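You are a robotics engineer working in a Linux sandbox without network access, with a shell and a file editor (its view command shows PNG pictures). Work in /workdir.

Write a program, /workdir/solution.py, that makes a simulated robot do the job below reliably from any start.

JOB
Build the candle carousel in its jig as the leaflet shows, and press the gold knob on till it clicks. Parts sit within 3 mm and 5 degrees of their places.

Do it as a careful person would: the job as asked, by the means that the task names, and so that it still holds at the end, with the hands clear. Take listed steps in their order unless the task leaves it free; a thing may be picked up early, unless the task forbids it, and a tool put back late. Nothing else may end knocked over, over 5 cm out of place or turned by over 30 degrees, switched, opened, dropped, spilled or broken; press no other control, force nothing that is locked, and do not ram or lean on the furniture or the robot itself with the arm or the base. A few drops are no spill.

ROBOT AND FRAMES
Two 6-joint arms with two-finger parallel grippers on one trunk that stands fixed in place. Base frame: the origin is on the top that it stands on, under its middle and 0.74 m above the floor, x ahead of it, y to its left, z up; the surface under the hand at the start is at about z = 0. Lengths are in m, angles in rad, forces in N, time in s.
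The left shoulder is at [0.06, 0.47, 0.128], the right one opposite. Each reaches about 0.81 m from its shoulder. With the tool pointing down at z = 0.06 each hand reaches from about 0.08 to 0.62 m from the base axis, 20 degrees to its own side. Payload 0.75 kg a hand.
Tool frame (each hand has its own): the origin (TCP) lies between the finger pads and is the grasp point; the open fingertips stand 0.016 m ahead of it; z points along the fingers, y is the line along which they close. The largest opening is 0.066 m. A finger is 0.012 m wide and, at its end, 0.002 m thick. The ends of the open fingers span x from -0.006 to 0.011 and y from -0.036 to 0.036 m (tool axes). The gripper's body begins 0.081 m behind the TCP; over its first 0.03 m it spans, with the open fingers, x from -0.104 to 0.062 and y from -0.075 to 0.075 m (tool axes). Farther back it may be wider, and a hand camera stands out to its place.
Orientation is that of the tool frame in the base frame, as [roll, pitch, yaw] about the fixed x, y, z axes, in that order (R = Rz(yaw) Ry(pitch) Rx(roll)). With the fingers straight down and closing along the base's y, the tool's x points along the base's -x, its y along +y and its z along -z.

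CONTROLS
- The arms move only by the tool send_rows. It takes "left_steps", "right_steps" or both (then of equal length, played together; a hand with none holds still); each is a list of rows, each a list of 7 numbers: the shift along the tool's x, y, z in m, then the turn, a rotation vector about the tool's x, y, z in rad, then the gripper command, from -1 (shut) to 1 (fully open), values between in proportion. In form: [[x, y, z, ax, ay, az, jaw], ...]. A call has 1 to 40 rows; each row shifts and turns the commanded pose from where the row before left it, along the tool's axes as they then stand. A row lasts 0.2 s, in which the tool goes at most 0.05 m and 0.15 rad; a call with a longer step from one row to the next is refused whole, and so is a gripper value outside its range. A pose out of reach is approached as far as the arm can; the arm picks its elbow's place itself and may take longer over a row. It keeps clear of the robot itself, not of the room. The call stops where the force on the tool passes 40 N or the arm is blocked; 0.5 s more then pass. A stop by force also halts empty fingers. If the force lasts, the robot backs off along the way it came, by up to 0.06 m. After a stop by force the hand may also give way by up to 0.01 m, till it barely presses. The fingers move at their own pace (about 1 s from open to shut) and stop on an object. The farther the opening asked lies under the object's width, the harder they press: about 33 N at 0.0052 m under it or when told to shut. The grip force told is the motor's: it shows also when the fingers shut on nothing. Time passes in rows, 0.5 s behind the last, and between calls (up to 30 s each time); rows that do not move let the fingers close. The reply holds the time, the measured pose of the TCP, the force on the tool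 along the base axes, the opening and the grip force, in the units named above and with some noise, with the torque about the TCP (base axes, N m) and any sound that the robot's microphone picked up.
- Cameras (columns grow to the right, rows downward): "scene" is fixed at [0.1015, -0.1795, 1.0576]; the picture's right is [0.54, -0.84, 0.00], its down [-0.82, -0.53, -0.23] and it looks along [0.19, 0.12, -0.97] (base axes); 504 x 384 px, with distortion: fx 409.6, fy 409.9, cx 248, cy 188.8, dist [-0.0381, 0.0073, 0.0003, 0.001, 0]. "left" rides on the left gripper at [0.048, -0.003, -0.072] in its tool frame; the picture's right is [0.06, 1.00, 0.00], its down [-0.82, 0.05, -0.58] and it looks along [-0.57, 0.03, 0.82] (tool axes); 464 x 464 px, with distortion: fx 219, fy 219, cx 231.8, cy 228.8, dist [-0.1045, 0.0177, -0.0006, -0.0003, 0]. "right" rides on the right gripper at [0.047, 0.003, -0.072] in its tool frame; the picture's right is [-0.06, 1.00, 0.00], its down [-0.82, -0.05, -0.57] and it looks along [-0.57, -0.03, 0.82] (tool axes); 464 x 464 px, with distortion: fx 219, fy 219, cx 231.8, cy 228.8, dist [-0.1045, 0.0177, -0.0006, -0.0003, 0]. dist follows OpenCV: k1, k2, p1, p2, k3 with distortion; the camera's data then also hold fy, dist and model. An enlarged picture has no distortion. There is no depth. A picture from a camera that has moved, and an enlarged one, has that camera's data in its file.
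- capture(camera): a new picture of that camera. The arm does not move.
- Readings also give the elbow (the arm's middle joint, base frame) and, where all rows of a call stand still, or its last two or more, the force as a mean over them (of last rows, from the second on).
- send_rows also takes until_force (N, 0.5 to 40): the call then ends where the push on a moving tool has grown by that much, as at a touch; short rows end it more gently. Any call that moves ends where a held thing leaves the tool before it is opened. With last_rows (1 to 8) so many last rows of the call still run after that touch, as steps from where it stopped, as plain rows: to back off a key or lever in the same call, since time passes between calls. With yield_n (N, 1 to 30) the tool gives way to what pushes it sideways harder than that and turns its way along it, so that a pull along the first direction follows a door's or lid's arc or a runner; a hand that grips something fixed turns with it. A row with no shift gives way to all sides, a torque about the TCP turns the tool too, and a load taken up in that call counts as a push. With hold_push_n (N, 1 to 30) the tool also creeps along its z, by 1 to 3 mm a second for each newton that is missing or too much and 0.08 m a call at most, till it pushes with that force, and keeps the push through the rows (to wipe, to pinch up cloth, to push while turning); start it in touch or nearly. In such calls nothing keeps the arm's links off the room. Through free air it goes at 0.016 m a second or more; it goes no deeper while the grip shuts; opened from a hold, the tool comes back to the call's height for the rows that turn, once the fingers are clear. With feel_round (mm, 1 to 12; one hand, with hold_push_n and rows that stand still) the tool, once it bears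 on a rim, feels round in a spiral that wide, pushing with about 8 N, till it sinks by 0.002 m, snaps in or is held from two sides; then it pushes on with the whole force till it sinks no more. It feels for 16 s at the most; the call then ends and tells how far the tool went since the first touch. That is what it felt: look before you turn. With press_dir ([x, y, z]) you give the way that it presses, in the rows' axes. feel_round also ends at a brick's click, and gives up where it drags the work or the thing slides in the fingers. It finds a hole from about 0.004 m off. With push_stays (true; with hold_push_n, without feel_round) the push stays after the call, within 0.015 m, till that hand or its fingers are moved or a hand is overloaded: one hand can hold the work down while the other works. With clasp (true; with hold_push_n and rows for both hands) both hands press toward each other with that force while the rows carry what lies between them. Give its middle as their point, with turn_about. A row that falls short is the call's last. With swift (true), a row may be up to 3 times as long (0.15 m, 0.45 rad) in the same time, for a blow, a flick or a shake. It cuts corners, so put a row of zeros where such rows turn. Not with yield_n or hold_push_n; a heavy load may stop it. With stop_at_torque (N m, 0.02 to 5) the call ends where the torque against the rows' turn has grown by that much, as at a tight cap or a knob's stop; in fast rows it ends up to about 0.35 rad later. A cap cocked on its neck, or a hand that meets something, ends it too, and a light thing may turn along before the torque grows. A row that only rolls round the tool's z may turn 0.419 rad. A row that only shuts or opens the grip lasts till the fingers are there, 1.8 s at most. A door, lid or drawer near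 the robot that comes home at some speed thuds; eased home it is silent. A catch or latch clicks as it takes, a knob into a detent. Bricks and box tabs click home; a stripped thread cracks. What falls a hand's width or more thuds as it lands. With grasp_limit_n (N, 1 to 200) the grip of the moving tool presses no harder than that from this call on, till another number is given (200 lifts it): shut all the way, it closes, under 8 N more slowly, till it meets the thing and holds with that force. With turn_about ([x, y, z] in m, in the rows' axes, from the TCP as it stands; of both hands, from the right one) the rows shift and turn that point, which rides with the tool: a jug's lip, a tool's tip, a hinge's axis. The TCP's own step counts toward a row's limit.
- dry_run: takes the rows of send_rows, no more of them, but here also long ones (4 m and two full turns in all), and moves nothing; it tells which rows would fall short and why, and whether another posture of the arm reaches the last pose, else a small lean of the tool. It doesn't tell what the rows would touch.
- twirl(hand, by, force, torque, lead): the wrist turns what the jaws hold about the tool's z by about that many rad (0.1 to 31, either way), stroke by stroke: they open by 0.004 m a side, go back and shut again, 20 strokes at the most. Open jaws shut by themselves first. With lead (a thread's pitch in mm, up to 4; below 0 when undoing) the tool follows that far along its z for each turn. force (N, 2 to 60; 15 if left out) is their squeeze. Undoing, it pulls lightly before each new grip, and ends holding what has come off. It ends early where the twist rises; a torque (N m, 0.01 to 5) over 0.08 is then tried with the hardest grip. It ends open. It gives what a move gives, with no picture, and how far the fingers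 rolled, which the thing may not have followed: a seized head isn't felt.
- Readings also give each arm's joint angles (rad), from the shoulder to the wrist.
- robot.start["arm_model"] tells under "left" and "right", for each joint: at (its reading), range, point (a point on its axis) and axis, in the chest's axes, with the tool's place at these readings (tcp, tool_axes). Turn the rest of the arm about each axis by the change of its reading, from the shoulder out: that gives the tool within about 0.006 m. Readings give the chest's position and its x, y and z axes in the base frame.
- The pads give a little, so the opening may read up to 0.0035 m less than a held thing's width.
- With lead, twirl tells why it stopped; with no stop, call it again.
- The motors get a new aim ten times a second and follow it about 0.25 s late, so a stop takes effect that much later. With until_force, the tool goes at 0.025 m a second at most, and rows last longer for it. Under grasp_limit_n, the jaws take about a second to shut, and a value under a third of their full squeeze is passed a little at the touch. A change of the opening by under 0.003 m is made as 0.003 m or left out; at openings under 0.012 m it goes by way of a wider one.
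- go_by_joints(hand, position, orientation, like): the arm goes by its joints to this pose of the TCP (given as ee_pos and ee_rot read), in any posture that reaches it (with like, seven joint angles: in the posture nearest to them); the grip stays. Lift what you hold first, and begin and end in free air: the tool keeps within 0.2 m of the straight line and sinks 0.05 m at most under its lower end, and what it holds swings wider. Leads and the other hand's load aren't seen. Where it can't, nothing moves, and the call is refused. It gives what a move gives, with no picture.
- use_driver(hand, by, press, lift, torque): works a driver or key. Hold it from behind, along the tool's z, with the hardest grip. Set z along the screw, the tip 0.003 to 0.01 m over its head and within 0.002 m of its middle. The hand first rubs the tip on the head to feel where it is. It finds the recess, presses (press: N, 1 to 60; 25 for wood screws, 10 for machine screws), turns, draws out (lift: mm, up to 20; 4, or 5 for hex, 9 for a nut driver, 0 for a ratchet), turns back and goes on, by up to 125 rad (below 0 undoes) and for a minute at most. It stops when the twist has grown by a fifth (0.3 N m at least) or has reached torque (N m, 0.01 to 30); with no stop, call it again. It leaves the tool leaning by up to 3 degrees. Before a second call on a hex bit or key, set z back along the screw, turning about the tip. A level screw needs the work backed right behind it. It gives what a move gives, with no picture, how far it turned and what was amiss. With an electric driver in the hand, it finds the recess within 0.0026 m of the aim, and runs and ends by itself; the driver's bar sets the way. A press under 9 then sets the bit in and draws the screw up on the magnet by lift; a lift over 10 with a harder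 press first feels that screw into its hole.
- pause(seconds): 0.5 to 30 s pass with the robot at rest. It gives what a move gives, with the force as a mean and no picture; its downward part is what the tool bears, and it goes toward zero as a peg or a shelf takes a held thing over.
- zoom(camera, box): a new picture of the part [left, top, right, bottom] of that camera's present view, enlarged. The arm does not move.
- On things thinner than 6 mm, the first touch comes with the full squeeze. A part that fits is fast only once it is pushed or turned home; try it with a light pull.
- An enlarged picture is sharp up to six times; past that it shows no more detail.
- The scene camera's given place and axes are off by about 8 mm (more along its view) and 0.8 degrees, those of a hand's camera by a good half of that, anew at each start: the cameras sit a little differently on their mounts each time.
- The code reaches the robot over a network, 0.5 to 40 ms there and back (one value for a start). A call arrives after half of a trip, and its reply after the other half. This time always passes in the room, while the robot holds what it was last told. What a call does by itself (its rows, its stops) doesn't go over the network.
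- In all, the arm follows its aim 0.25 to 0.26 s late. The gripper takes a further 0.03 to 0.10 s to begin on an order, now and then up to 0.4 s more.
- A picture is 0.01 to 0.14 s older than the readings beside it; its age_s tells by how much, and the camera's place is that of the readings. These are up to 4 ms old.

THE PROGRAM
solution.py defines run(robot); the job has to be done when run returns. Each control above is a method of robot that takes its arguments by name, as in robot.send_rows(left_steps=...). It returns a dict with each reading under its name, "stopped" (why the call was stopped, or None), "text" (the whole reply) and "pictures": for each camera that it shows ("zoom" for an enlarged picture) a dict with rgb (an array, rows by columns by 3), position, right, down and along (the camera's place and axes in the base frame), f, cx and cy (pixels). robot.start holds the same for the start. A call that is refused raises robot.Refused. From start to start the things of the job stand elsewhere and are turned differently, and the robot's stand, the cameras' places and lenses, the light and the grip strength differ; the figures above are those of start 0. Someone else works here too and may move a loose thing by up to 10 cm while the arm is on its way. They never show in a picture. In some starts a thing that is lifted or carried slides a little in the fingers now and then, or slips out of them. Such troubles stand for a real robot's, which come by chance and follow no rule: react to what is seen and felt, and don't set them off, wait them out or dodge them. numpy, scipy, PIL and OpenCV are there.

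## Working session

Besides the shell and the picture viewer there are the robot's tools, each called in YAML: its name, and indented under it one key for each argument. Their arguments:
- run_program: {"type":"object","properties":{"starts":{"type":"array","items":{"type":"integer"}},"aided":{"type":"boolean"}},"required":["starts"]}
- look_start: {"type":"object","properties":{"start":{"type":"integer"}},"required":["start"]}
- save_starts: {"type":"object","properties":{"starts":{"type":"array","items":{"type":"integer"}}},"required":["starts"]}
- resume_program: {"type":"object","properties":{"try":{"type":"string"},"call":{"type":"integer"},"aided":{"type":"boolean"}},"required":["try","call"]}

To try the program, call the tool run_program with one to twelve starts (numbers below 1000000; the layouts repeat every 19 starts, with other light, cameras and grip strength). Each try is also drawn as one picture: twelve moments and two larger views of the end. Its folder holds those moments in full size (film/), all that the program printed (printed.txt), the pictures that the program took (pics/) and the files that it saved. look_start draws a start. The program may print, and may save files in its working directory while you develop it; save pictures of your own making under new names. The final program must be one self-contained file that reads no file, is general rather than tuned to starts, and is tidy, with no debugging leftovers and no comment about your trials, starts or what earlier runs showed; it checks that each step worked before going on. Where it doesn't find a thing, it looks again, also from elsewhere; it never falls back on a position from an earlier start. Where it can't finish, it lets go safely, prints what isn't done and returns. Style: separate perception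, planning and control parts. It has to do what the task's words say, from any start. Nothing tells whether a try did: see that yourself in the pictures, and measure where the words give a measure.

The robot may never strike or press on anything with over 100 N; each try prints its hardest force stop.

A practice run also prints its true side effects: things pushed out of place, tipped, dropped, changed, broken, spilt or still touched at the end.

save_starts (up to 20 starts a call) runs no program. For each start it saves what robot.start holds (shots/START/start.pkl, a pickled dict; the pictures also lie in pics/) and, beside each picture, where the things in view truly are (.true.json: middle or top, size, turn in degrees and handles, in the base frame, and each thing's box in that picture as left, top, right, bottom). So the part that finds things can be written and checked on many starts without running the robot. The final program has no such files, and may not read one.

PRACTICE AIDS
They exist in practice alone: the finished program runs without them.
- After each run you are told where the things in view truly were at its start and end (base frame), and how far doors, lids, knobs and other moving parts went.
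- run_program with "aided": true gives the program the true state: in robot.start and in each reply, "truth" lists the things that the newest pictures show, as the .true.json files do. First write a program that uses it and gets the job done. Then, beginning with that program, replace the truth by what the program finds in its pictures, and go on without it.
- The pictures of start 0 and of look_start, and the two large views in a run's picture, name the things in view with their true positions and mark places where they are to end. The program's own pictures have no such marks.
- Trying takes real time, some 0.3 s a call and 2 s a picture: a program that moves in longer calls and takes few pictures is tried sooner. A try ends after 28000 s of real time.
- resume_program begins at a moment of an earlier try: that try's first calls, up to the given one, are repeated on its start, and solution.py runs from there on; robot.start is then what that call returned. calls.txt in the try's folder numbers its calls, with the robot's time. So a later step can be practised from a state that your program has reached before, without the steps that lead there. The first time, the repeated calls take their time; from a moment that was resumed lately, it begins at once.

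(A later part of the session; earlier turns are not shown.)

```bash
cd /workdir; ls; ls dev src; wc -l src/*.py; cat src/a_head.py src/b_geom.py src/c_kit.py
```

```text
dev
out
pics
runs
shots
solution.py
src
start0
dev:
__pycache__
build.py
dbg.py
dump.py
ed.py
fm.py
kin0.py
layouts.pkl
lg.sh
mont.py
s2.py
shape.py
sheet.py
sim.py
t1.py
t2.py
t3.py
t4.py
t5.py
t6.py
t7.py
t8.py
t9.py
tools.py
tr.py
u1.py
u2.py
u3.py
u4.py
u5.py
u6.py
v1.py
v2.py
v3.py
w1.py
w2.py
w3.py
w4.py
w5.py
x1.py
x2.py
x3.py
x4.py

src:
a_head.py
b_geom.py
c_kit.py
d_vision.py
e_arm.py
f_plan.py
f_seats.py
g_hand.py
h_bench.py
i_scout.py
j_fit.py
k_job.py
   22 src/a_head.py
  253 src/b_geom.py
  124 src/c_kit.py
  339 src/d_vision.py
  151 src/e_arm.py
  132 src/f_plan.py
  203 src/f_seats.py
  213 src/g_hand.py
  191 src/h_bench.py
    3 src/i_scout.py
  231 src/j_fit.py
   37 src/k_job.py
 1899 total
"""Builds the candle carousel in its jig with two arms.

Geometry    rigid transforms, solids and the shapes of the kit
Perception  fits those shapes to the edges in the camera pictures
Planning    arm kinematics, clearances, grasps and paths
Control     moves the soft arms and learns how they differ from their readings
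Assembly    the steps of the leaflet, each one checked before the next
"""
import collections
import copy
import functools
import itertools

import cv2
import numpy as np
from scipy.linalg import block_diag
from scipy.spatial import ConvexHull
from scipy.spatial.transform import Rotation

MM = 1e-3
DEG = np.pi / 180
UP = np.array([0.0, 0.0, 1.0])
# ======================================================================================
# Geometry
# ======================================================================================

def frame(rot=None, pos=(0, 0, 0)):
    out = np.eye(4)
    if rot is not None:
        out[:3, :3] = rot
    out[:3, 3] = pos
    return out


def inverse(pose):
    return frame(pose[:3, :3].T, -pose[:3, :3].T @ pose[:3, 3])


def apply(pose, points):
    """Many points under one pose, or one point under many poses."""
    return np.asarray(points) @ np.swapaxes(pose[..., :3, :3], -1, -2) + pose[..., :3, 3]


def turn(vector):
    return Rotation.from_rotvec(vector).as_matrix()


def turn_vector(rot):
    return Rotation.from_matrix(rot).as_rotvec()


def about(axis, angle):
    """Rotation matrices about coordinate axis 0, 1 or 2, for one angle or an array."""
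    angle = np.asarray(angle, float)
    out = np.zeros(angle.shape + (3, 3))
    i, j = (axis + 1) % 3, (axis + 2) % 3
    out[..., axis, axis] = 1
    out[..., i, i] = out[..., j, j] = np.cos(angle)
    out[..., j, i] = np.sin(angle)
    out[..., i, j] = -np.sin(angle)
    return out


def norm(vector):
    return np.linalg.norm(vector, axis=-1)


def unit(vector):
    return vector / np.maximum(norm(vector), 1e-12)[..., None]


def wrap(angle, period=2 * np.pi):
    return (angle + period / 2) % period - period / 2


def standing(x, y, z=0.0, yaw=0.0):
    return frame(about(2, yaw), (x, y, z))


def shifted(pose, shift):
    return frame(pose[:3, :3], pose[:3, 3] + shift)


def nudged(pose, twist):
    """The pose shifted and turned about its own origin, both along the outer axes."""
    return frame(turn(twist[3:]) @ pose[:3, :3], pose[:3, 3] + twist[:3])


def twist_between(start, end):
    rot = end[..., :3, :3] @ np.swapaxes(start[..., :3, :3], -1, -2)
    return np.concatenate([end[..., :3, 3] - start[..., :3, 3], turn_vector(rot)], -1)


def yaw_of(pose):
    return np.arctan2(pose[1, 0], pose[0, 0])


def lean_of(pose):
    return np.arccos(np.clip(pose[2, 2], -1, 1))


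def swing(start, end):
    """The smallest rotation that takes one unit vector to another."""
    axis = np.cross(start, end)
    return turn(unit(axis) * np.arctan2(norm(axis), start @ end))


# How each surface looks: log brightness, red against green, red and green against blue.
PAINTS = {"table": (0.0, 0.22, 0.42), "wood": (-0.1, 0.24, 0.55), "walnut": (-0.6, 0.33, 0.45),
          "green": (-0.7, -0.45, 0.0), "gold": (-0.3, 0.33, 1.5), "red": (-0.9, 1.2, 0.5),
          "white": (0.1, 0.05, 0.05), "black": (-1.7, 0.05, 0.05), "hole": (-2.0, -0.2, 0.1),
          "steel": (-0.1, 0.03, 0.03), "hand": (-2.0, 0.1, 0.1)}
PAINT = {name: index for index, name in enumerate(PAINTS)}


class Lathe:
    """A solid of revolution about a vertical axis. The profile rows are radius and height
    in mm; they run outward along the underside, up, and inward over the top. A third entry
    names the paint from there on."""

    def __init__(self, profile, at=(0, 0), traced=True):
        self.at = np.array([at[0], at[1], 0.0]) * MM
        self.rz = np.array([row[:2] for row in profile], float) * MM
        names = itertools.accumulate((row[2:] for row in profile[:-1]), lambda old, new: new or old)
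        self.paint = np.array([PAINT[name[0]] for name in names])
        self.step = np.diff(self.rz, axis=0)
        self.normal = unit(self.step[:, ::-1] * (1, -1))
        self.traced = traced

    def edges(self, eye, spacing):
        """Points and tangents along the outline and the creases, as seen from the eye."""
        eye = eye - self.at
        reach, bearing = np.hypot(eye[0], eye[1]), np.arctan2(eye[1], eye[0])
        rz, tangent_rz, angle, around = [], [], [], []
        for k, (step, (nr, nz)) in enumerate(zip(self.step, self.normal)):
            r, z = self.rz[k]
            if abs(nr * r - nz * (eye[2] - z)) < abs(nr) * reach:
                side = np.arccos((nr * r - nz * (eye[2] - z)) / (nr * reach))
                count = int(norm(step) / spacing + 0.8)
                along = self.rz[k] + np.outer((np.arange(count) + 0.5) / max(count, 1), step)
                rz.append(np.vstack([along, along]))
                angle.append(np.repeat([side, -side], count))
                tangent_rz.append(np.tile(step, (2 * count, 1)))
                around.append(np.zeros(2 * count))
            r, z = self.rz[k + 1]
            if r < 0.4 * MM:
                continue
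            pair = self.normal[k:k + 2]
            count = max(8, int(2 * np.pi * r / spacing))
            ring = (np.arange(count) + 0.5) * 2 * np.pi / count
            facing = np.outer(pair[:, 0], reach * np.cos(ring) - r) + pair[:, 1:] * (eye[2] - z) > 0
            sharp = len(pair) == 1 or pair[0] @ pair[1] < 0.6 or self.paint[k] != self.paint[k + 1]
            ring = ring[facing.any(0) if sharp else facing[0] != facing[1]]
            rz.append(np.tile((r, z), (len(ring), 1)))
            angle.append(ring)
            tangent_rz.append(np.zeros((len(ring), 2)))
            around.append(np.ones(len(ring)))
        rz, tangent_rz, around = np.vstack(rz), np.vstack(tangent_rz), np.concatenate(around)
        angle = np.concatenate(angle) + bearing
        c, s = np.cos(angle), np.sin(angle)
        points = np.c_[rz[:, 0] * c, rz[:, 0] * s, rz[:, 1]] + self.at
        tangents = np.c_[tangent_rz[:, 0] * c - around * s, tangent_rz[:, 0] * s + around * c, tangent_rz[:, 1]]
        return points, unit(tangents)

    def cast(self, eye, rays):
        """Distance along each unit ray to the solid, and the paint and normal met there."""
        depth, paint, normal = np.full(len(rays), np.inf), np.zeros(len(rays), int), np.zeros_like(rays)
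        eye = eye - self.at
        flat = np.maximum(norm(rays[:, :2]), 1e-9)
        near = np.abs(eye[0] * rays[:, 1] - eye[1] * rays[:, 0]) / flat < self.rz[:, 0].max() + 1e-5
        if near.any():
            d = rays[near]
            dz = np.where(np.abs(d[:, 2:]) < 1e-4, 1e-4, d[:, 2:])
            t0, dt = (self.rz[:-1, 1] - eye[2]) / dz, self.step[:, 1] / dz
            dd, de = flat[near, None] ** 2, d[:, :2] @ eye[:2, None]
            r0, dr = self.rz[:-1, 0], self.step[:, 0]
            a = dd * dt * dt - dr * dr
            b = (dd * t0 + de) * dt - r0 * dr
            c = (dd * t0 + 2 * de) * t0 + eye[:2] @ eye[:2] - r0 * r0
            root = np.sqrt(np.maximum(b * b - a * c, 0))
            a = np.where(np.abs(a) < 1e-18, 1e-18, a)
            best = np.full(t0.shape, np.inf)
            for u in ((-b - root) / a, (-b + root) / a):
                t = t0 + u * dt
                best = np.where((root > 0) & (u >= 0) & (u <= 1) & (t > 0) & (t < best), t, best)
            piece = best.argmin(1)
            depth[near], paint[near] = best.min(1), self.paint[piece]
            outward = unit(eye[:2] + d[:, :2] * np.minimum(depth[near], 9)[:, None])
            normal[near] = np.c_[outward * self.normal[piece, :1], self.normal[piece, 1]]
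        return depth, paint, normal


class Block:
    """The convex solid spanned by corners given in mm."""

    def __init__(self, corners, paint, traced=True):
        self.corners = np.array(corners, float) * MM
        hull = ConvexHull(self.corners)
        alike = hull.equations[:, :3] @ hull.equations[:, :3].T > 0.9999
        self.planes = hull.equations[np.unique(alike.argmax(1))]
        self.paint, self.traced = PAINT[paint], traced
        self.ribs = []
        for i, (face, others) in enumerate(zip(hull.simplices, hull.neighbors)):
            for k, j in enumerate(others):
                if i < j and not alike[i, j]:
                    self.ribs.append((*self.corners[np.delete(face, k)], hull.equations[[i, j]]))

    def edges(self, eye, spacing):
        points, tangents = [np.zeros((0, 3))], [np.zeros((0, 3))]
        for start, end, planes in self.ribs:
            facing = planes[:, :3] @ eye + planes[:, 3] > 0
            if facing[0] != facing[1] or (facing[0] and planes[0, :3] @ planes[1, :3] < 0.6):
                count = int(norm(end - start) / spacing + 0.5)
                points.append(start + np.outer((np.arange(count) + 0.5) / max(count, 1), end - start))
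                tangents.append(np.tile(unit(end - start), (count, 1)))
        return np.vstack(points), np.vstack(tangents)

    def cast(self, eye, rays):
        slope = rays @ self.planes[:, :3].T
        t = -(self.planes[:, :3] @ eye + self.planes[:, 3]) / np.where(np.abs(slope) < 1e-12, 1e-12, slope)
        entries = np.where(slope < 0, t, -np.inf)
        enter, leave = entries.max(1), np.where(slope >= 0, t, np.inf).min(1)
        depth = np.where((enter < leave) & (enter > 0), enter, np.inf)
        return depth, np.full(len(rays), self.paint), self.planes[entries.argmax(1), :3]


def box(x, y, z, paint, traced=True):
    return Block(list(itertools.product(x, y, z)), paint, traced)


def spot(at, radius, height, paint):
    """A round mark on a level face: a hole or the head of a screw."""
    return Lathe([(radius, height, paint), (radius, height + 0.02), (0, height + 0.02)], at)


def wedge(near, far, paint, traced=True):
    """The solid between two level rectangles, each given as its x range, y range and height."""
    return Block([(x, y, z) for xs, ys, z in (near, far) for x in xs for y in ys], paint, traced)


class Bulk:
    """The room a thing takes up, as six-sided blocks and as balls (x, y, z, radius). The edges
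    of the blocks are among the balls, with no radius."""

    def __init__(self, blocks=(), balls=(), pitch=0.03):
        points = [np.linspace(a, b, int(norm(b - a) / pitch) + 2) for block in blocks for a, b, _ in block.ribs]
        points = np.unique(np.vstack(points + [np.zeros((0, 3))]).round(6), axis=0)
        self.balls = np.vstack([np.pad(points, ((0, 0), (0, 1))), np.reshape(balls, (-1, 4))])
        self.planes = np.array([block.planes for block in blocks]).reshape(-1, 6, 4)

    @staticmethod
    def of(pieces):
        """The union of (bulk, pose) pairs."""
        out = Bulk()
        for bulk, pose in pieces:
            out.balls = np.vstack([out.balls, np.c_[apply(pose, bulk.balls[:, :3]), bulk.balls[:, 3]]])
            out.planes = np.vstack([out.planes, bulk.planes @ inverse(pose)])
        return out


def rod(radius, foot, top):
    """Balls that fill an upright cylinder given in mm."""
    inset = min(0.6 * radius, (top - foot) / 2)
    heights = np.linspace(foot + inset, top - inset, int((top - foot) / max(radius, 5)) + 1)
    return [np.array([0, 0, z, radius]) * MM for z in heights]


def post(radius, foot, top):
    return [box((-radius, radius), (-radius, radius), (foot, top), "wood")]


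def disc(radius, foot, top):
    """Four blocks that make up an octagon."""
    corners = box((-radius, radius), (-0.414 * radius, 0.414 * radius), (foot, top), "wood").corners / MM
    return [Block(corners @ about(2, k * 45 * DEG), "wood") for k in range(4)]
# ======================================================================================
# Geometry: the kit and the hands (mm)
# ======================================================================================

BASE_TOP, WASHER_TOP, PIN_TOP = 22.0, 26.0, 44.0
CUP_PLACES, CUP_FLOOR, CUP_RIM = list(itertools.product((-62, 62), repeat=2)), 23.0, 36.0
PILLAR_PLACES, PILLAR_FOOT, PILLAR_HEAD, PILLAR_TOP = [(0, -70), (0, 70)], 13.0, 138.0, 150.0
RING_PLACES = [(31 * np.cos(a), 31 * np.sin(a)) for a in np.arange(3) * 120 * DEG]
DISC_TOP, RING_RIM, SHAFT_TOP, SPINDLE_TOP = 8.0, 14.0, 141.0, 177.0
HUB_TOP = 26.0


class Kind:
    """A sort of thing: its look, the room it takes up standing and carried, and how it is
    gripped: the heights of the pads' middle and the tool's tilts, both best first, and its
    least and greatest width between the fingers. Its feet are the points that meet its seat."""

    def __init__(self, name, solids, bulk, load=None, heights=(), tilts=(), widths=(0, 0), feet=(0,)):
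        self.name, self.solids, self.bulk, self.load = name, solids, bulk, load or bulk
        self.heights, self.tilts = np.array(heights) * MM, np.array(tilts) * DEG
        self.least_width, self.width = np.array(widths) * MM
        self.feet = np.outer(feet, (MM, 0, 0))
        self.height = (self.load.balls[:, 2] + self.load.balls[:, 3]).max()
        self.centre = self.height / 2 * UP
        self.radius = norm(self.load.balls[:, :2]).max()
        self.size = 1.1 * np.hypot(self.radius, self.height / 2)


BASE = Kind(
    "base",
    [box((-85, 85), (-85, 85), (4.4, BASE_TOP - 0.5), "green"),
     Lathe([(11.1, BASE_TOP, "gold"), (11.1, WASHER_TOP), (3.85, WASHER_TOP), (3.85, 42.6), (2.3, PIN_TOP), (0, PIN_TOP)]),
     *[Lathe([(16, BASE_TOP, "gold"), (16, CUP_FLOOR), (10.5, CUP_FLOOR), (10.5, CUP_RIM), (7.75, CUP_RIM),
              (7.75, CUP_FLOOR), (0, CUP_FLOOR)], at) for at in CUP_PLACES],
     *[spot(at, 5.25, BASE_TOP - 0.4, "hole") for at in PILLAR_PLACES],
     box((-97, 97), (-97, 97), (0, 4), "walnut", traced=False),
     *[box(*sides, (4, 12), "walnut", traced=False)
       for across in ((86, 97), (-97, -86)) for sides in ((across, (-30, 30)), ((-30, 30), across))]],
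    Bulk([box((-85, 85), (-85, 85), (0, BASE_TOP), "green"), box((-97, 97), (-97, 97), (0, 12), "walnut")],
         [np.array([x, y, 27, 12]) * MM for x, y in CUP_PLACES] + rod(4, BASE_TOP, PIN_TOP), pitch=0.06))

TURNTABLE = Kind(
    "turntable",
    [Lathe([(0, 0, "wood"), (47, 0), (47, DISC_TOP), (9, DISC_TOP), (9, 22), (4, 28), (4, SHAFT_TOP),
            (2.25, SHAFT_TOP, "gold"), (2.25, 175.5), (0.8, SPINDLE_TOP), (0, SPINDLE_TOP)]),
     *[Lathe([(13, DISC_TOP, "wood"), (14.5, DISC_TOP), (14.5, RING_RIM), (11.35, RING_RIM), (11.35, DISC_TOP),
              (10, DISC_TOP)], at) for at in RING_PLACES]],
    Bulk(disc(47, 0, RING_RIM), rod(9, 8, 28) + rod(4, 28, SHAFT_TOP) + rod(2.6, SHAFT_TOP, SPINDLE_TOP), pitch=0.1),
    Bulk(disc(47, 0, RING_RIM) + post(4, RING_RIM, SPINDLE_TOP)),
    heights=(118,), tilts=(45, 55, 35, 62), widths=(8, 8))

SNOWMAN = Kind(
    "snowman",
    [Lathe([(0, 0, "white"), (11, 0), (11, 8.5), (12.85, 14), (12.7, 19), (11.25, 22.4), (8.9, 26, "red"), (10.1, 26),
            (10.1, 30), (9.1, 30, "white"), (10, 34.6), (9.1, 38), (7.3, 41, "black"), (10.5, 41), (10.5, 43.1),
            (7.15, 43.1), (7.15, 54.2), (6.2, 55.2), (0, 55.2)])],
    Bulk([], rod(12.9, 0, 27) + rod(10.5, 27, 44) + rod(7.5, 44, 56)),
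    Bulk(post(11.5, 0, 44) + post(7, 44, 56)),
    heights=(35, 43), tilts=(45, 38, 52, 30, 20), widths=(18, 21))

CANDLE = Kind(
    "candle",
    [Lathe([(0, 0, "red"), (6.7, 0), (7.5, 1), (7.5, 56), (3, 64), (0, 64)])],
    Bulk([], rod(7.5, 0, 58) + rod(3, 58, 66)), Bulk(post(7, 0, 66)),
    heights=(38, 48), tilts=(35, 42, 28, 20, 50, 13), widths=(15, 15))

PILLAR = Kind(
    "pillar",
    [Lathe([(0, 0, "wood"), (4.4, 0), (5, 0.6), (5, PILLAR_FOOT), (11, PILLAR_FOOT), (11, 23.8), (8.2, 28.8),
            (11.1, 40.1), (7.6, 52.1), (8.8, 77.9), (9.05, 86.8), (8.95, 112.8), (7, 120.7), (11, 127),
            (11, PILLAR_HEAD), (4, PILLAR_HEAD), (4, 148.8), (2.8, PILLAR_TOP), (0, PILLAR_TOP)])],
    Bulk([], rod(11.4, PILLAR_FOOT, PILLAR_HEAD) + rod(4.2, PILLAR_HEAD, PILLAR_TOP)),
    Bulk(post(4.5, 0, PILLAR_FOOT) + post(10.5, PILLAR_FOOT, PILLAR_HEAD) + post(4, PILLAR_HEAD, PILLAR_TOP)),
    heights=(106, 133), tilts=(42, 50, 35, 57, 28), widths=(18, 22))

BAR = Kind(
    "bar",
    [box((-86, 86), (-13, 13), (0, 12), "green"), *[spot((x, 0), 4.4, 12, "hole") for x in (-70, 0, 70)]],
    Bulk([box((-86, 86), (-13, 13), (0, 12), "green")]),
    heights=(12,), tilts=(20, 27, 12, 33, 4), widths=(26, 26), feet=(-70, 0, 70))

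FAN = Kind(
    "fan",
    [Lathe([(0, 0, "red"), (15.9, 0), (15.9, 24.9), (14.8, HUB_TOP), (2.6, HUB_TOP, "hole"), (0, HUB_TOP)]),
     Lathe([(15.9, 8, "wood"), (82, 8), (82, 12), (15.9, 14)], traced=False)],
    Bulk(disc(80, 2, 15) + post(12, 0, HUB_TOP - 4)), Bulk(disc(80, 2, 15) + post(14, 0, HUB_TOP)),
    heights=(26.5,), tilts=(20, 27, 12, 33, 4), widths=(32, 32))

KNOB = Kind(
    "knob",
    [Lathe([(0, 0, "gold"), (10, 0), (10, 11.2), (4.7, 17), (7.8, 21.2), (7.8, 24.6), (6.6, 27.2), (1, 36), (0, 36)])],
    Bulk([], rod(10.5, 0, 14) + rod(8, 14, 36)), Bulk(post(9.5, 0, 36)),
    heights=(12,), tilts=(20, 27, 12, 33, 4), widths=(20, 20))

# The stretch of a rack around one of the parts that stand in it.
RACK = Kind("rack", [box((-33, 33), (-17, 17), (0, 20), "walnut")], Bulk([box((-33, 33), (-18, 18), (0, 21), "walnut")]))

LEAFLET = Kind("leaflet", [Block([(x + d, y, z) for x, z in ((-96, 0), (80, 262)) for y in (-210, 210) for d in (0, 2)], "white")],
               Bulk([wedge(((-97, 97), (-210, 210), 0), ((78, 97), (-210, 210), 265), "white")]))

PAD = np.array([3.0, 0.0, 8.0]) * MM    # the middle of the pads in the tool frame
PALM = [box((-27, 27), (-76, 76), (-100, -70), "hand", False), box((27, 62), (-14, 14), (-96, -70), "hand", False),
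        box((-118, -37), (-25, 25), (-138, -94), "hand", False), box((-37, 20), (-34, 34), (-220, -100), "hand", False)]
FOREARM_BLOCK = box((-30, 325), (-33, 33), (-28, 28), "hand", False)
FOREARM_BULK = Bulk([FOREARM_BLOCK], pitch=0.06)
TURRET = Bulk([box((-85, 85), (-85, 85), (-128, 45), "hand")], pitch=0.06)
POLE = Bulk([box((-55, 55), (-55, 55), (0, 40), "hand"), box((-28, 28), (-28, 28), (0, 800), "hand")], pitch=0.04)


@functools.cache
def fingers(opening):
    """The solids of both fingers for an opening in mm."""
    solids = []
    for side in (1, -1):
        tip, middle, root = (((x0, x1), side * (opening / 2 + np.array([y0, y1])), z) for x0, x1, y0, y1, z in
                             ((-1.2, 8.8, -0.13, 1.53, 15.3), (-10.9, 14, 2.6, 14.1, -12), (-27, 27, 5, 29, -52)))
        solids += [wedge(tip, middle, "hand"), wedge(middle, root, "hand", False),
                   box(root[0], root[1], (-70, -52), "hand", False)]
    return solids


@functools.cache
def hand_bulk(opening):
    return Bulk(fingers(opening) + PALM, pitch=0.045)
```

```bash
cd /workdir; cat src/d_vision.py src/e_arm.py
```

```text
# ======================================================================================
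# Perception
# ======================================================================================

TABLE = ((0.0, 0.72), (-0.62, 0.62))    # the part of the table that the arms work over
SHADE = 0.35    # weight of brightness against colour
LOOKS = np.array(list(PAINTS.values())) * (SHADE, 1, 1)


class Body:
    """Solids with a pose. A fit leaves its support (the share of its edges that the pictures
    bear out) and its spread (the covariance of its pose)."""

    def __init__(self, solids, pose):
        self.solids, self.pose = solids, pose
        self.support, self.spread = 0.0, None


class Part(Body):
    def __init__(self, kind, pose, seat=None):
        super().__init__(kind.solids, pose)
        self.kind, self.seat = kind, seat

    def point(self, height):
        return apply(self.pose, height * UP)

    def aligned(self, other):
        """Its pose; a round part's is turned about its axis to be most like the other pose."""
        if self.kind is BAR:
            return self.pose
        return frame(swing(other[:3, 2], self.pose[:3, 2]) @ other[:3, :3], self.pose[:3, 3])


def doubt(shift, turning):
    """Six standard deviations of a pose, from mm and degrees."""
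    return np.r_[np.broadcast_to(shift, 3) * MM, np.broadcast_to(turning, 3) * DEG]


def firmness(doubts, axes=np.eye(3)):
    """The inverse covariance of a pose whose doubts hold along the given axes."""
    axes = np.kron(np.eye(2), axes)
    return doubts if doubts.ndim == 2 else axes @ np.diag(doubts ** -2.0) @ axes.T


def resting_doubt(part):
    """How a loose part's pose may be off: racks and the bar's rest lift and tip their parts."""
    if part.kind is BAR:
        return doubt((12, 12, 4), (4, 4, 8))
    if part.kind in (CANDLE, PILLAR):
        return doubt((12, 12, 2), 1.5)
    return doubt((12, 12, 1), (0.4, 0.4, 8))


class View:
    """One picture. Its lens is a body, which several views from one place can share; the
    riders are bodies that hide things in this view alone."""

    def __init__(self, picture, lens, riders=()):
        self.lens, self.riders = lens, list(riders)
        self.rgb = np.asarray(picture["rgb"], np.float32)
        self.size = np.array(self.rgb.shape[1::-1])
        self.focal = np.array([picture["f"], picture.get("fy", picture["f"])], float)
        self.centre = np.array([picture["cx"], picture["cy"]], float)
        self.dist = np.asarray(picture.get("dist", np.zeros(5)), float)
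        self.cache = {}

    def project(self, points):
        """Pixels and depths of points of the room."""
        local = apply(inverse(self.lens.pose), points)
        depth = local[..., 2]
        xy = np.clip(local[..., :2] / np.maximum(depth, 1e-4)[..., None], -2, 2)
        return self.distort(xy) * self.focal + self.centre, depth

    def distort(self, xy):
        k1, k2, p1, p2, _ = self.dist
        x, y = xy[..., 0], xy[..., 1]
        r2 = x * x + y * y
        gain = 1 + k1 * r2 + k2 * r2 * r2
        return np.stack([x * gain + 2 * p1 * x * y + p2 * (r2 + 2 * x * x),
                         y * gain + 2 * p2 * x * y + p1 * (r2 + 2 * y * y)], -1)

    def rays(self, pixels):
        seen = (np.asarray(pixels, float) - self.centre) / self.focal
        xy = seen.copy()
        for _ in range(8 if self.dist.any() else 0):
            xy += seen - self.distort(xy)
        return unit(np.concatenate([xy, np.ones_like(xy[..., :1])], -1)) @ self.lens.pose[:3, :3].T

    @property
    def eye(self):
        return self.lens.pose[:3, 3]

    def on_level(self, pixels, height):
        """Where the pixels' rays meet a level plane."""
        rays = self.rays(pixels)
        return self.eye + rays * ((height - self.eye[2]) / np.minimum(rays[..., 2:], -1e-3))

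    def inside(self, pixels, margin=0):
        return ((pixels >= margin) & (pixels <= self.size - 1 - margin)).all(-1)

    def looks(self, blur=0.8):
        """The picture in the terms of LOOKS, in which exposure and colour cast only add a constant."""
        if blur not in self.cache:
            log = np.log(cv2.GaussianBlur(self.rgb, (0, 0), blur) + 8)
            r, g, b = log[..., 0], log[..., 1], log[..., 2]
            self.cache[blur] = np.dstack([SHADE * (r + g) / 2, r - g, (r + g) / 2 - b]).astype(np.float32)
        return self.cache[blur]


def sample(image, pixels):
    pixels = pixels.astype(np.float32)
    return cv2.remap(image, pixels[..., 0], pixels[..., 1], cv2.INTER_LINEAR, borderMode=cv2.BORDER_REPLICATE)


def cast(bodies, eye, rays):
    """Depth, paint, shade and body index of what each ray meets first; the table if nothing.
    The light comes from above, so a face is the darker the less it looks up."""
    depth = np.where(rays[:, 2] < 0, (eye[2] + 2 * MM) / np.maximum(-rays[:, 2], 1e-6), np.inf)
    paint, shade, owner = np.zeros(len(rays), int), np.zeros(len(rays)), np.full(len(rays), -1)
    for index, body in enumerate(bodies):
        local_eye, local_rays = apply(inverse(body.pose), eye), rays @ body.pose[:3, :3]
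        for solid in body.solids:
            d, p, normal = solid.cast(local_eye, local_rays)
            nearer = d < depth
            depth[nearer], paint[nearer], owner[nearer] = d[nearer], p[nearer], index
            shade[nearer] = 0.5 * (normal[nearer] @ body.pose[2, :3] - 1)
    return depth, paint, shade, owner


class Trace:
    """The visible edges of one body in one view, and the change of colour expected across them."""

    def __init__(self, view, body, scene, pitch=5.0):
        self.view, self.body = view, body
        eye = apply(inverse(body.pose), view.eye)
        spacing = pitch * max(norm(eye), 0.08) / view.focal[0]
        pieces = [solid.edges(eye, spacing) for solid in body.solids if solid.traced]
        self.points, self.tangents = (np.vstack(part) for part in zip(*pieces))
        self.update()
        self.keep(view.inside(self.pixels, 3) & (self.depth > 0.02))
        scene = [other for other in scene if other is not body] + [body] + view.riders
        offset = apply(body.pose, self.points) - view.eye
        self.keep(cast(scene, view.eye, unit(offset))[0] > norm(offset) - 0.3 * MM)
        count = len(self.points)
        sides = np.vstack([self.pixels + side * self.normals for side in (-2.0, -0.5, 0.5, 2.0)])
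        paint, shade, owner = (part.reshape(4, count) for part in cast(scene, view.eye, view.rays(sides))[1:])
        looks = LOOKS[paint] + shade[..., None] * (SHADE, 0, 0)
        change = looks[3] - looks[0]
        self.plain = norm(change) < 0.1
        self.faint = self.plain | (norm(change[:, 1:]) < 0.17) & (norm(change) < 0.3)
        self.change = unit(np.where(self.faint[:, None], change * (1, 0, 0), change))
        clean = (norm(looks[0] - looks[1]) < 0.12) & (norm(looks[2] - looks[3]) < 0.12)
        self.keep(clean & (owner == scene.index(body)).any(0) & (looks[[0, 3], :, 0].max(0) > -1.5 * SHADE))

    def keep(self, chosen):
        for name, value in vars(self).items():
            if isinstance(value, np.ndarray):
                setattr(self, name, value[chosen])

    def update(self):
        points = apply(self.body.pose, self.points)
        self.pixels, self.depth = self.view.project(points)
        along = self.view.project(points + 1e-4 * self.tangents @ self.body.pose[:3, :3].T)[0] - self.pixels
        self.normals = unit(along)[:, ::-1] * (1, -1)

    def worth(self):
        return np.where(self.plain, 0.2, np.where(self.faint, 0.6, 1.0))

    def response(self, slope):
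        """How strongly slopes of the looks (edge, place, 3) agree with the expected change."""
        return np.where(self.plain[:, None], np.abs(slope[..., 0]), np.einsum("nsc,nc->ns", slope, self.change))

    def search(self, reach):
        """Finds each edge in the picture within reach pixels along its normal."""
        self.update()
        coarse = 2 if reach > 9 else 1
        steps = np.arange(-reach - coarse, reach + 1.01 * coarse, 0.5 * coarse)
        line = self.pixels[:, None] + steps[:, None] * self.normals[:, None]
        along = 1.2 * coarse * (self.normals[:, ::-1] * (1, -1))[:, None]
        looks = sum(sample(self.view.looks(0.8 * coarse), line + side * along) for side in (-1, 0, 1)) / 3
        strength = self.response(looks[:, 3:-1] - looks[:, 1:-3])
        steps = steps[2:-2]
        peak = (strength >= np.roll(strength, 1, 1)) & (strength >= np.roll(strength, -1, 1))
        peak[:, [0, -1]] = False
        liking = np.where(peak, np.maximum(strength, 0) * np.exp(-(steps / reach) ** 2), 0)
        best = liking.argmax(1)
        rows = np.arange(len(best))
        strength = strength[rows, best] * (liking[rows, best] > 0)
        self.found = self.pixels + steps[best, None] * self.normals
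        self.found += self.centre_on_edge()[:, None] * self.normals
        self.weight = np.clip(strength / np.where(self.faint, 0.02, 0.05) - 0.3, 0, 1) * self.view.inside(self.found, 2)
        self.weight *= self.worth() / np.where(self.faint, coarse ** 2, 1)

    def centre_on_edge(self):
        """The offset from the found places to where the colour is halfway across the edge."""
        steps = np.arange(-2.5, 2.51, 0.5)
        line = self.found[:, None] + steps[:, None] * self.normals[:, None]
        along = 1.2 * (self.normals[:, ::-1] * (1, -1))[:, None]
        colour = sum(sample(self.view.rgb, line + side * along) for side in (-1, 0, 1))
        across = unit(colour[:, -3] - colour[:, 2])
        rise = np.maximum(np.einsum("nsc,nc->ns", np.diff(colour, axis=1), across), 0) ** 2
        middles = steps[1:] - 0.25
        rise *= np.exp(-(middles / 2.2) ** 4)
        return rise @ middles / (rise.sum(1) + 1e-6)

    def misses(self):
        """Distance in pixels from each edge to where it was found, and its slope per metre."""
        points = apply(self.body.pose, self.points)
        pixels = self.view.project(points)[0]
        slopes = [((self.view.project(points + 1e-5 * axis)[0] - pixels) * self.normals).sum(1) for axis in np.eye(3)]
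        return ((self.found - pixels) * self.normals).sum(1), np.stack(slopes, 1) / 1e-5, points

    def met(self):
        """Which edges were found where they are expected."""
        return np.abs(self.misses()[0]) < np.clip(0.35 * MM / self.depth * self.view.focal[0], 1.3, 1.8)

    def agreement(self, shifts, blur):
        """For each shift in pixels, the share of the edges that the picture bears out."""
        key = ("slopes", blur)
        if key not in self.view.cache:
            looks = self.view.looks(blur)
            slopes = [cv2.Sobel(looks, cv2.CV_32F, dx, 1 - dx, scale=(blur + 0.6) / 8) for dx in (1, 0)]
            self.view.cache[key] = np.pad(np.dstack(slopes), ((1, 1), (1, 1), (0, 0)))
        index = np.rint(self.pixels[:, None] + shifts).astype(int) + 1
        slopes = self.view.cache[key][np.clip(index[..., 1], 0, self.view.size[1] + 1),
                                      np.clip(index[..., 0], 0, self.view.size[0] + 1)]
        nx, ny = self.normals.T[:, :, None, None].astype(np.float32)
        across = self.response(slopes[..., :3] * nx + slopes[..., 3:] * ny)
        along = np.abs(self.response(slopes[..., 3:] * nx - slopes[..., :3] * ny))
        floor = np.where(self.faint, 0.008, 0.03)[:, None]
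        merit = np.clip((across - along) / (np.abs(across) + along + floor), -0.3, 1)
        return self.worth() @ merit / max(self.worth().sum(), 1)


def slide(view, body, scene, reach):
    """The shift in pixels, up to reach, at which the body's edges fit best, and how well."""
    trace = Trace(view, body, scene, pitch=7.0)
    if len(trace.points) < 8:
        return np.zeros(2), 0.0
    trace.keep(np.linspace(0, len(trace.points) - 1, min(len(trace.points), 160)).astype(int))
    best, step = np.zeros(2), max(1.0, reach / 14)
    while True:
        span = np.arange(-np.ceil(reach / step), np.ceil(reach / step) + 0.1) * step
        shifts = best + np.stack(np.meshgrid(span, span), -1).reshape(-1, 2)
        score = trace.agreement(shifts, max(1.0, round(step * 0.7)))
        best = shifts[score.argmax()]
        if step <= 1:
            return best, score.max()
        reach, step = 1.5 * step, max(1.0, step / 3)


def likelihoods(views, part, poses, scene, blur):
    """For poses near the part's own: the share of its edges that the views would bear out."""
    total, worth = np.zeros(len(poses)), 3.0
    for view in views:
        trace = Trace(view, part, scene)
        if len(trace.points):
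            trace.keep(np.linspace(0, len(trace.points) - 1, min(len(trace.points), 240)).astype(int))
            points = np.einsum("mij,nj->nmi", poses[:, :3, :3], trace.points) + poses[:, :3, 3]
            total += trace.agreement(view.project(points)[0] - trace.pixels[:, None], blur) * trace.worth().sum()
            worth += trace.worth().sum()
    return total / worth


def fit(views, scene, doubts, reaches, anchors=(), expected=None):
    """Moves the bodies and lenses that have doubts, from where they are expected, till their
    edges and those of the anchors lie on the edges in the pictures."""
    slot = {body: slice(6 * i, 6 * i + 6) for i, body in enumerate(doubts)}
    expected = {body: (expected or {}).get(body, body.pose) for body in doubts}
    shown = [body for body in [*doubts, *anchors] if body.solids]
    for reach in reaches:
        traces = [Trace(view, body, scene) for view in views for body in shown]
        traces = [trace for trace in traces if len(trace.points)]
        for trace in traces:
            trace.search(reach)
        for scale in (reach / 1.5, reach / 2.5, max(reach / 4, 0.6)):
            stiffness = block_diag(*map(firmness, doubts.values()))
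            pull = stiffness @ np.concatenate([twist_between(body.pose, expected[body]) for body in doubts])
            for trace in traces:
                miss, slope, points = trace.misses()
                weight = trace.weight / (1 + (miss / scale) ** 2) ** 2 / np.clip(scale, 0.7, 3) ** 2
                rows = np.zeros((len(miss), len(pull)))
                for body, sign in ((trace.body, 1), (trace.view.lens, -1)):
                    if body in doubts:
                        rows[:, slot[body]] = sign * np.c_[slope, np.cross(points - body.pose[:3, 3], slope)]
                stiffness += rows.T @ (rows * weight[:, None])
                pull += rows.T @ (miss * weight)
            spread = np.linalg.inv(stiffness)
            for body in doubts:
                body.pose = nudged(body.pose, (spread @ pull)[slot[body]])
                body.spread = spread[slot[body], slot[body]]
    for body in [*doubts, *anchors]:
        own = [trace for trace in traces if body in (trace.body, trace.view.lens)]
        hits = sum(trace.weight @ trace.met() for trace in own)
        body.support = hits / (sum(trace.worth().sum() for trace in own) + 3)
    return traces


def on_table(view, height, pitch):
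    """A grid of places over the table, what the view shows there, and where it shows anything."""
    x, y = np.meshgrid(np.arange(*TABLE[0], pitch), np.arange(*TABLE[1], pitch))
    places = np.dstack([x, y, np.full(x.shape, height)])
    pixels, depth = view.project(places)
    return places, sample(view.looks(), pixels), view.inside(pixels) & (depth > 0.05)


def green_patch(view):
    """The middle of the largest green patch that is broad enough for the base; or None."""
    places, looks, seen = on_table(view, BASE_TOP * MM, 3 * MM)
    green = (seen & (looks[..., 1] < -0.1) & (looks[..., 0] > SHADE * 3.3)).astype(np.uint8)
    for operation, size in ((cv2.MORPH_CLOSE, 9), (cv2.MORPH_OPEN, 19)):
        green = cv2.morphologyEx(green, operation, cv2.getStructuringElement(cv2.MORPH_ELLIPSE, (size, size)))
    count, labels, stats, _ = cv2.connectedComponentsWithStats(green)
    if count < 2:
        return None
    return places[labels == 1 + stats[1:, cv2.CC_STAT_AREA].argmax()].mean(0) * (1, 1, 0)


def best_place(view, kind, poses, scene, reach):
    """Of the given poses, each slid over the table by up to reach metres, the one whose edges
    fit the view best; with its score."""
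    found = []
    for pose in poses:
        middle = apply(pose, kind.centre)
        pixel, depth = view.project(middle)
        shift, score = slide(view, Part(kind, pose), scene, reach / max(depth, 0.05) * view.focal[0])
        found.append((shifted(pose, view.on_level(pixel + shift, middle[2]) - middle), score))
    return max(found, key=lambda pair: pair[1])


def fit_base(view, middle):
    """Fits the view's lens, which may be far off, to a base that stands near the middle."""
    given, fits = view.lens.pose, []
    pose = best_place(view, BASE, [standing(*middle, yaw) for yaw in np.arange(0, 90, 9) * DEG], [], 0.04)[0]
    for quarter in (0, 1):
        base, view.lens = Part(BASE, pose @ standing(0, 0, 0, quarter * np.pi / 2)), Body([], given)
        fit([view], [base], {view.lens: doubt(20, 4)}, (14, 10, 6, 4, 3, 2), [base])
        fits.append((base, view.lens))
    return max(fits, key=lambda pair: pair[0].support)
# ======================================================================================
# Planning: the arms
# ======================================================================================

SHOULDERS = {"left": np.array([0.06, 0.47, 0.128]), "right": np.array([0.06, -0.47, 0.128])}
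UPPER_ARM, ELBOW_KINK = np.hypot(0.3, 0.05955), np.arctan2(0.3, 0.05955)
FOREARM, WRIST_TO_TCP = 0.3, 0.1997
TOOL_AXES = np.array([[0.0, 0, 1], [0, 1, 0], [-1, 0, 0]])
# Well inside the joints' ranges, and away from the stretched elbow and the straight wrist.
LOWEST = np.array([-2.0, -1.45, 0.38, -2.4, 0.3, -2.75])
HIGHEST = np.array([2.0, 1.1, 2.75, 2.4, 2.02, 2.75])


def frames(rot, pos):
    out = np.zeros(rot.shape[:-2] + (4, 4))
    out[..., :3, :3], out[..., :3, 3], out[..., 3, 3] = rot, pos, 1
    return out


def slack(joints):
    """How far the nearest joint is from the end of its working range; negative beyond it."""
    return np.minimum(joints - LOWEST, HIGHEST - joints).min(-1)


def tool_at(place, heading, tilt):
    """Tool poses whose fingers lean from straight down by the tilt, toward the heading."""
    return frames(about(2, heading) @ about(1, np.pi / 2 - np.asarray(tilt)) @ TOOL_AXES, place)


def weight_torques(joints):
    """Roughly what the arm's own weight asks of each joint, in N m."""
    _, shoulder, elbow, roll, pitch, _ = np.moveaxis(np.asarray(joints), -1, 0)
    slope = np.pi / 2 - shoulder - elbow
    level, steep = np.cos(slope), np.sin(slope)
    at_elbow = 2.9 * level + 0.53 * (level * np.cos(pitch) + steep * np.cos(roll) * np.sin(pitch))
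    return np.stack([0 * slope, at_elbow + 5.5 * np.cos(ELBOW_KINK - shoulder), at_elbow,
                     -0.53 * level * np.sin(roll) * np.sin(pitch),
                     0.53 * (level * np.cos(roll) * np.cos(pitch) + steep * np.sin(pitch)), 0 * slope], -1)


class Arm:
    """How one arm stands, given the readings of its joints. The errors are the joints' offsets
    and the shift and turn of the arm on its stand and of the camera on its mount."""

    DOUBT = np.r_[np.array([1.5, 1, 1, 3, 2.5, 3]) * DEG, doubt((4, 4, 1.5), (0.5, 0.5, 0.1)), doubt((4, 4, 8), 0.5)]

    def __init__(self, side, given_mount=None):
        self.side, self.given_mount = side, frame() if given_mount is None else given_mount
        self.assume(np.zeros(18))

    def assume(self, errors):
        self.errors, self.offsets = errors, errors[:6]
        self.root = nudged(frame(pos=SHOULDERS[self.side]), errors[6:12])
        self.mount = self.given_mount @ nudged(frame(), errors[12:])

    def links(self, joints):
        """The frames of forearm and tool, for one set of joint angles or many."""
        q = np.moveaxis(joints + self.offsets, -1, 0)
        waist = about(2, q[0])
        elbow = UPPER_ARM * (waist @ about(1, q[1] - ELBOW_KINK))[..., 0]
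        fore = waist @ about(1, q[1] + q[2] - np.pi / 2)
        tool = fore @ about(0, q[3]) @ about(1, q[4]) @ about(0, q[5]) @ TOOL_AXES
        tcp = elbow + FOREARM * fore[..., 0] + WRIST_TO_TCP * tool[..., 2]
        return self.root @ frames(fore, elbow), self.root @ frames(tool, tcp)

    def tool(self, joints):
        return self.links(joints)[1]

    def lens(self, joints):
        return self.tool(joints) @ self.mount

    def joints(self, tool):
        """Joint angles for tool poses; the elbow is left stretched where one is out of reach."""
        tool = inverse(self.root) @ tool
        wrist = tool[..., :3, 3] - WRIST_TO_TCP * tool[..., :3, 2]
        out, up, span = norm(wrist[..., :2]), wrist[..., 2], norm(wrist)
        waist = np.arctan2(wrist[..., 1], wrist[..., 0])
        rise = np.arctan2(up, out) + np.arccos(np.clip((UPPER_ARM ** 2 + span ** 2 - FOREARM ** 2)
                                                       / (2 * UPPER_ARM * span), -1, 1))
        slope = np.arctan2(up - UPPER_ARM * np.sin(rise), out - UPPER_ARM * np.cos(rise))
        rest = about(1, slope) @ about(2, -waist) @ tool[..., :3, :3] @ TOOL_AXES.T
        return np.stack([waist, ELBOW_KINK - rise, np.pi / 2 - slope - ELBOW_KINK + rise,
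                         np.arctan2(rest[..., 1, 0], -rest[..., 2, 0]), np.arccos(np.clip(rest[..., 0, 0], -1, 1)),
                         np.arctan2(rest[..., 0, 1], rest[..., 0, 2])], -1) - self.offsets

    def slopes(self, joints, point):
        """How a point that rides with the tool moves for a radian of each joint (3 by 6)."""
        local = np.r_[apply(inverse(self.tool(joints)), point), 1]
        return ((self.tool(joints + 1e-5 * np.eye(6)) @ local)[:, :3] - point).T / 1e-5

    def straight(self, start, goal, step):
        """Joint angles along the straight line between two tool poses."""
        twist = twist_between(start, goal)
        count = int(max(norm(twist[:3]), 0.2 * norm(twist[3:])) / step) + 1
        return self.joints(np.array([nudged(start, twist * k / count) for k in range(1, count + 1)]))

    def parked(self):
        outward = -np.sign(SHOULDERS[self.side][1]) * 8 * DEG
        return self.joints(tool_at(SHOULDERS[self.side] + about(2, outward) @ (0.27, 0, 0.17), outward, 15 * DEG))


class Calibration:
    """Finds the arms' errors and the place of the base from what the hand cameras saw."""

    def __init__(self, arms):
        self.arms = arms
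        self.place, self.settled = np.zeros(3), None
        self.base_sights = {side: [] for side in arms}
        self.finger_sights = {side: [] for side in arms}

    @property
    def base(self):
        return standing(self.place[0], self.place[1], 0.0, self.place[2])

    @staticmethod
    def sight(lens, other, least):
        """A fitted lens as seen from another frame, with a matrix that weighs departures from it."""
        axes = np.kron(np.eye(2), other[:3, :3])
        spread = axes.T @ lens.spread @ axes + np.diag(least ** 2)
        return inverse(other) @ lens.pose, np.linalg.inv(np.linalg.cholesky(spread))

    def saw_base(self, side, read, lens, base):
        self.base_sights[side].append((read, *self.sight(lens, base, doubt(0.3, 0.07))))

    def saw_fingers(self, side, lens, tool):
        self.finger_sights[side].append(self.sight(lens, tool, doubt(0.2, 0.08)))

    def misfit(self, values):
        self.place = values[:3]
        rows = [] if self.settled is None else [(self.place - self.settled) * 1e6]
        for (side, arm), errors in zip(self.arms.items(), values[3:].reshape(len(self.arms), -1)):
            arm.assume(errors)
            rows.append(errors / arm.DOUBT)
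            if self.base_sights[side]:
                read, seen, weights = map(np.array, zip(*self.base_sights[side]))
                twists = twist_between(seen, inverse(self.base) @ arm.lens(read))
                rows.append(np.einsum("nij,nj->ni", weights, twists).ravel())
            rows += [weights @ twist_between(seen, arm.mount) for seen, weights in self.finger_sights[side]]
        return np.concatenate(rows)

    def solve(self):
        values = np.concatenate([self.place] + [arm.errors for arm in self.arms.values()])
        for _ in range(4):
            misfit = self.misfit(values)
            slopes = np.array([self.misfit(values + step) - misfit for step in 1e-6 * np.eye(len(values))]).T / 1e-6
            trust = 1 / np.sqrt(1 + np.abs(misfit) / 3)
            step = np.linalg.lstsq(slopes * trust[:, None], -misfit * trust, rcond=None)[0]
            values = values + step
            if np.abs(step).max() < 5e-4:
                break
        return self.misfit(values)
```

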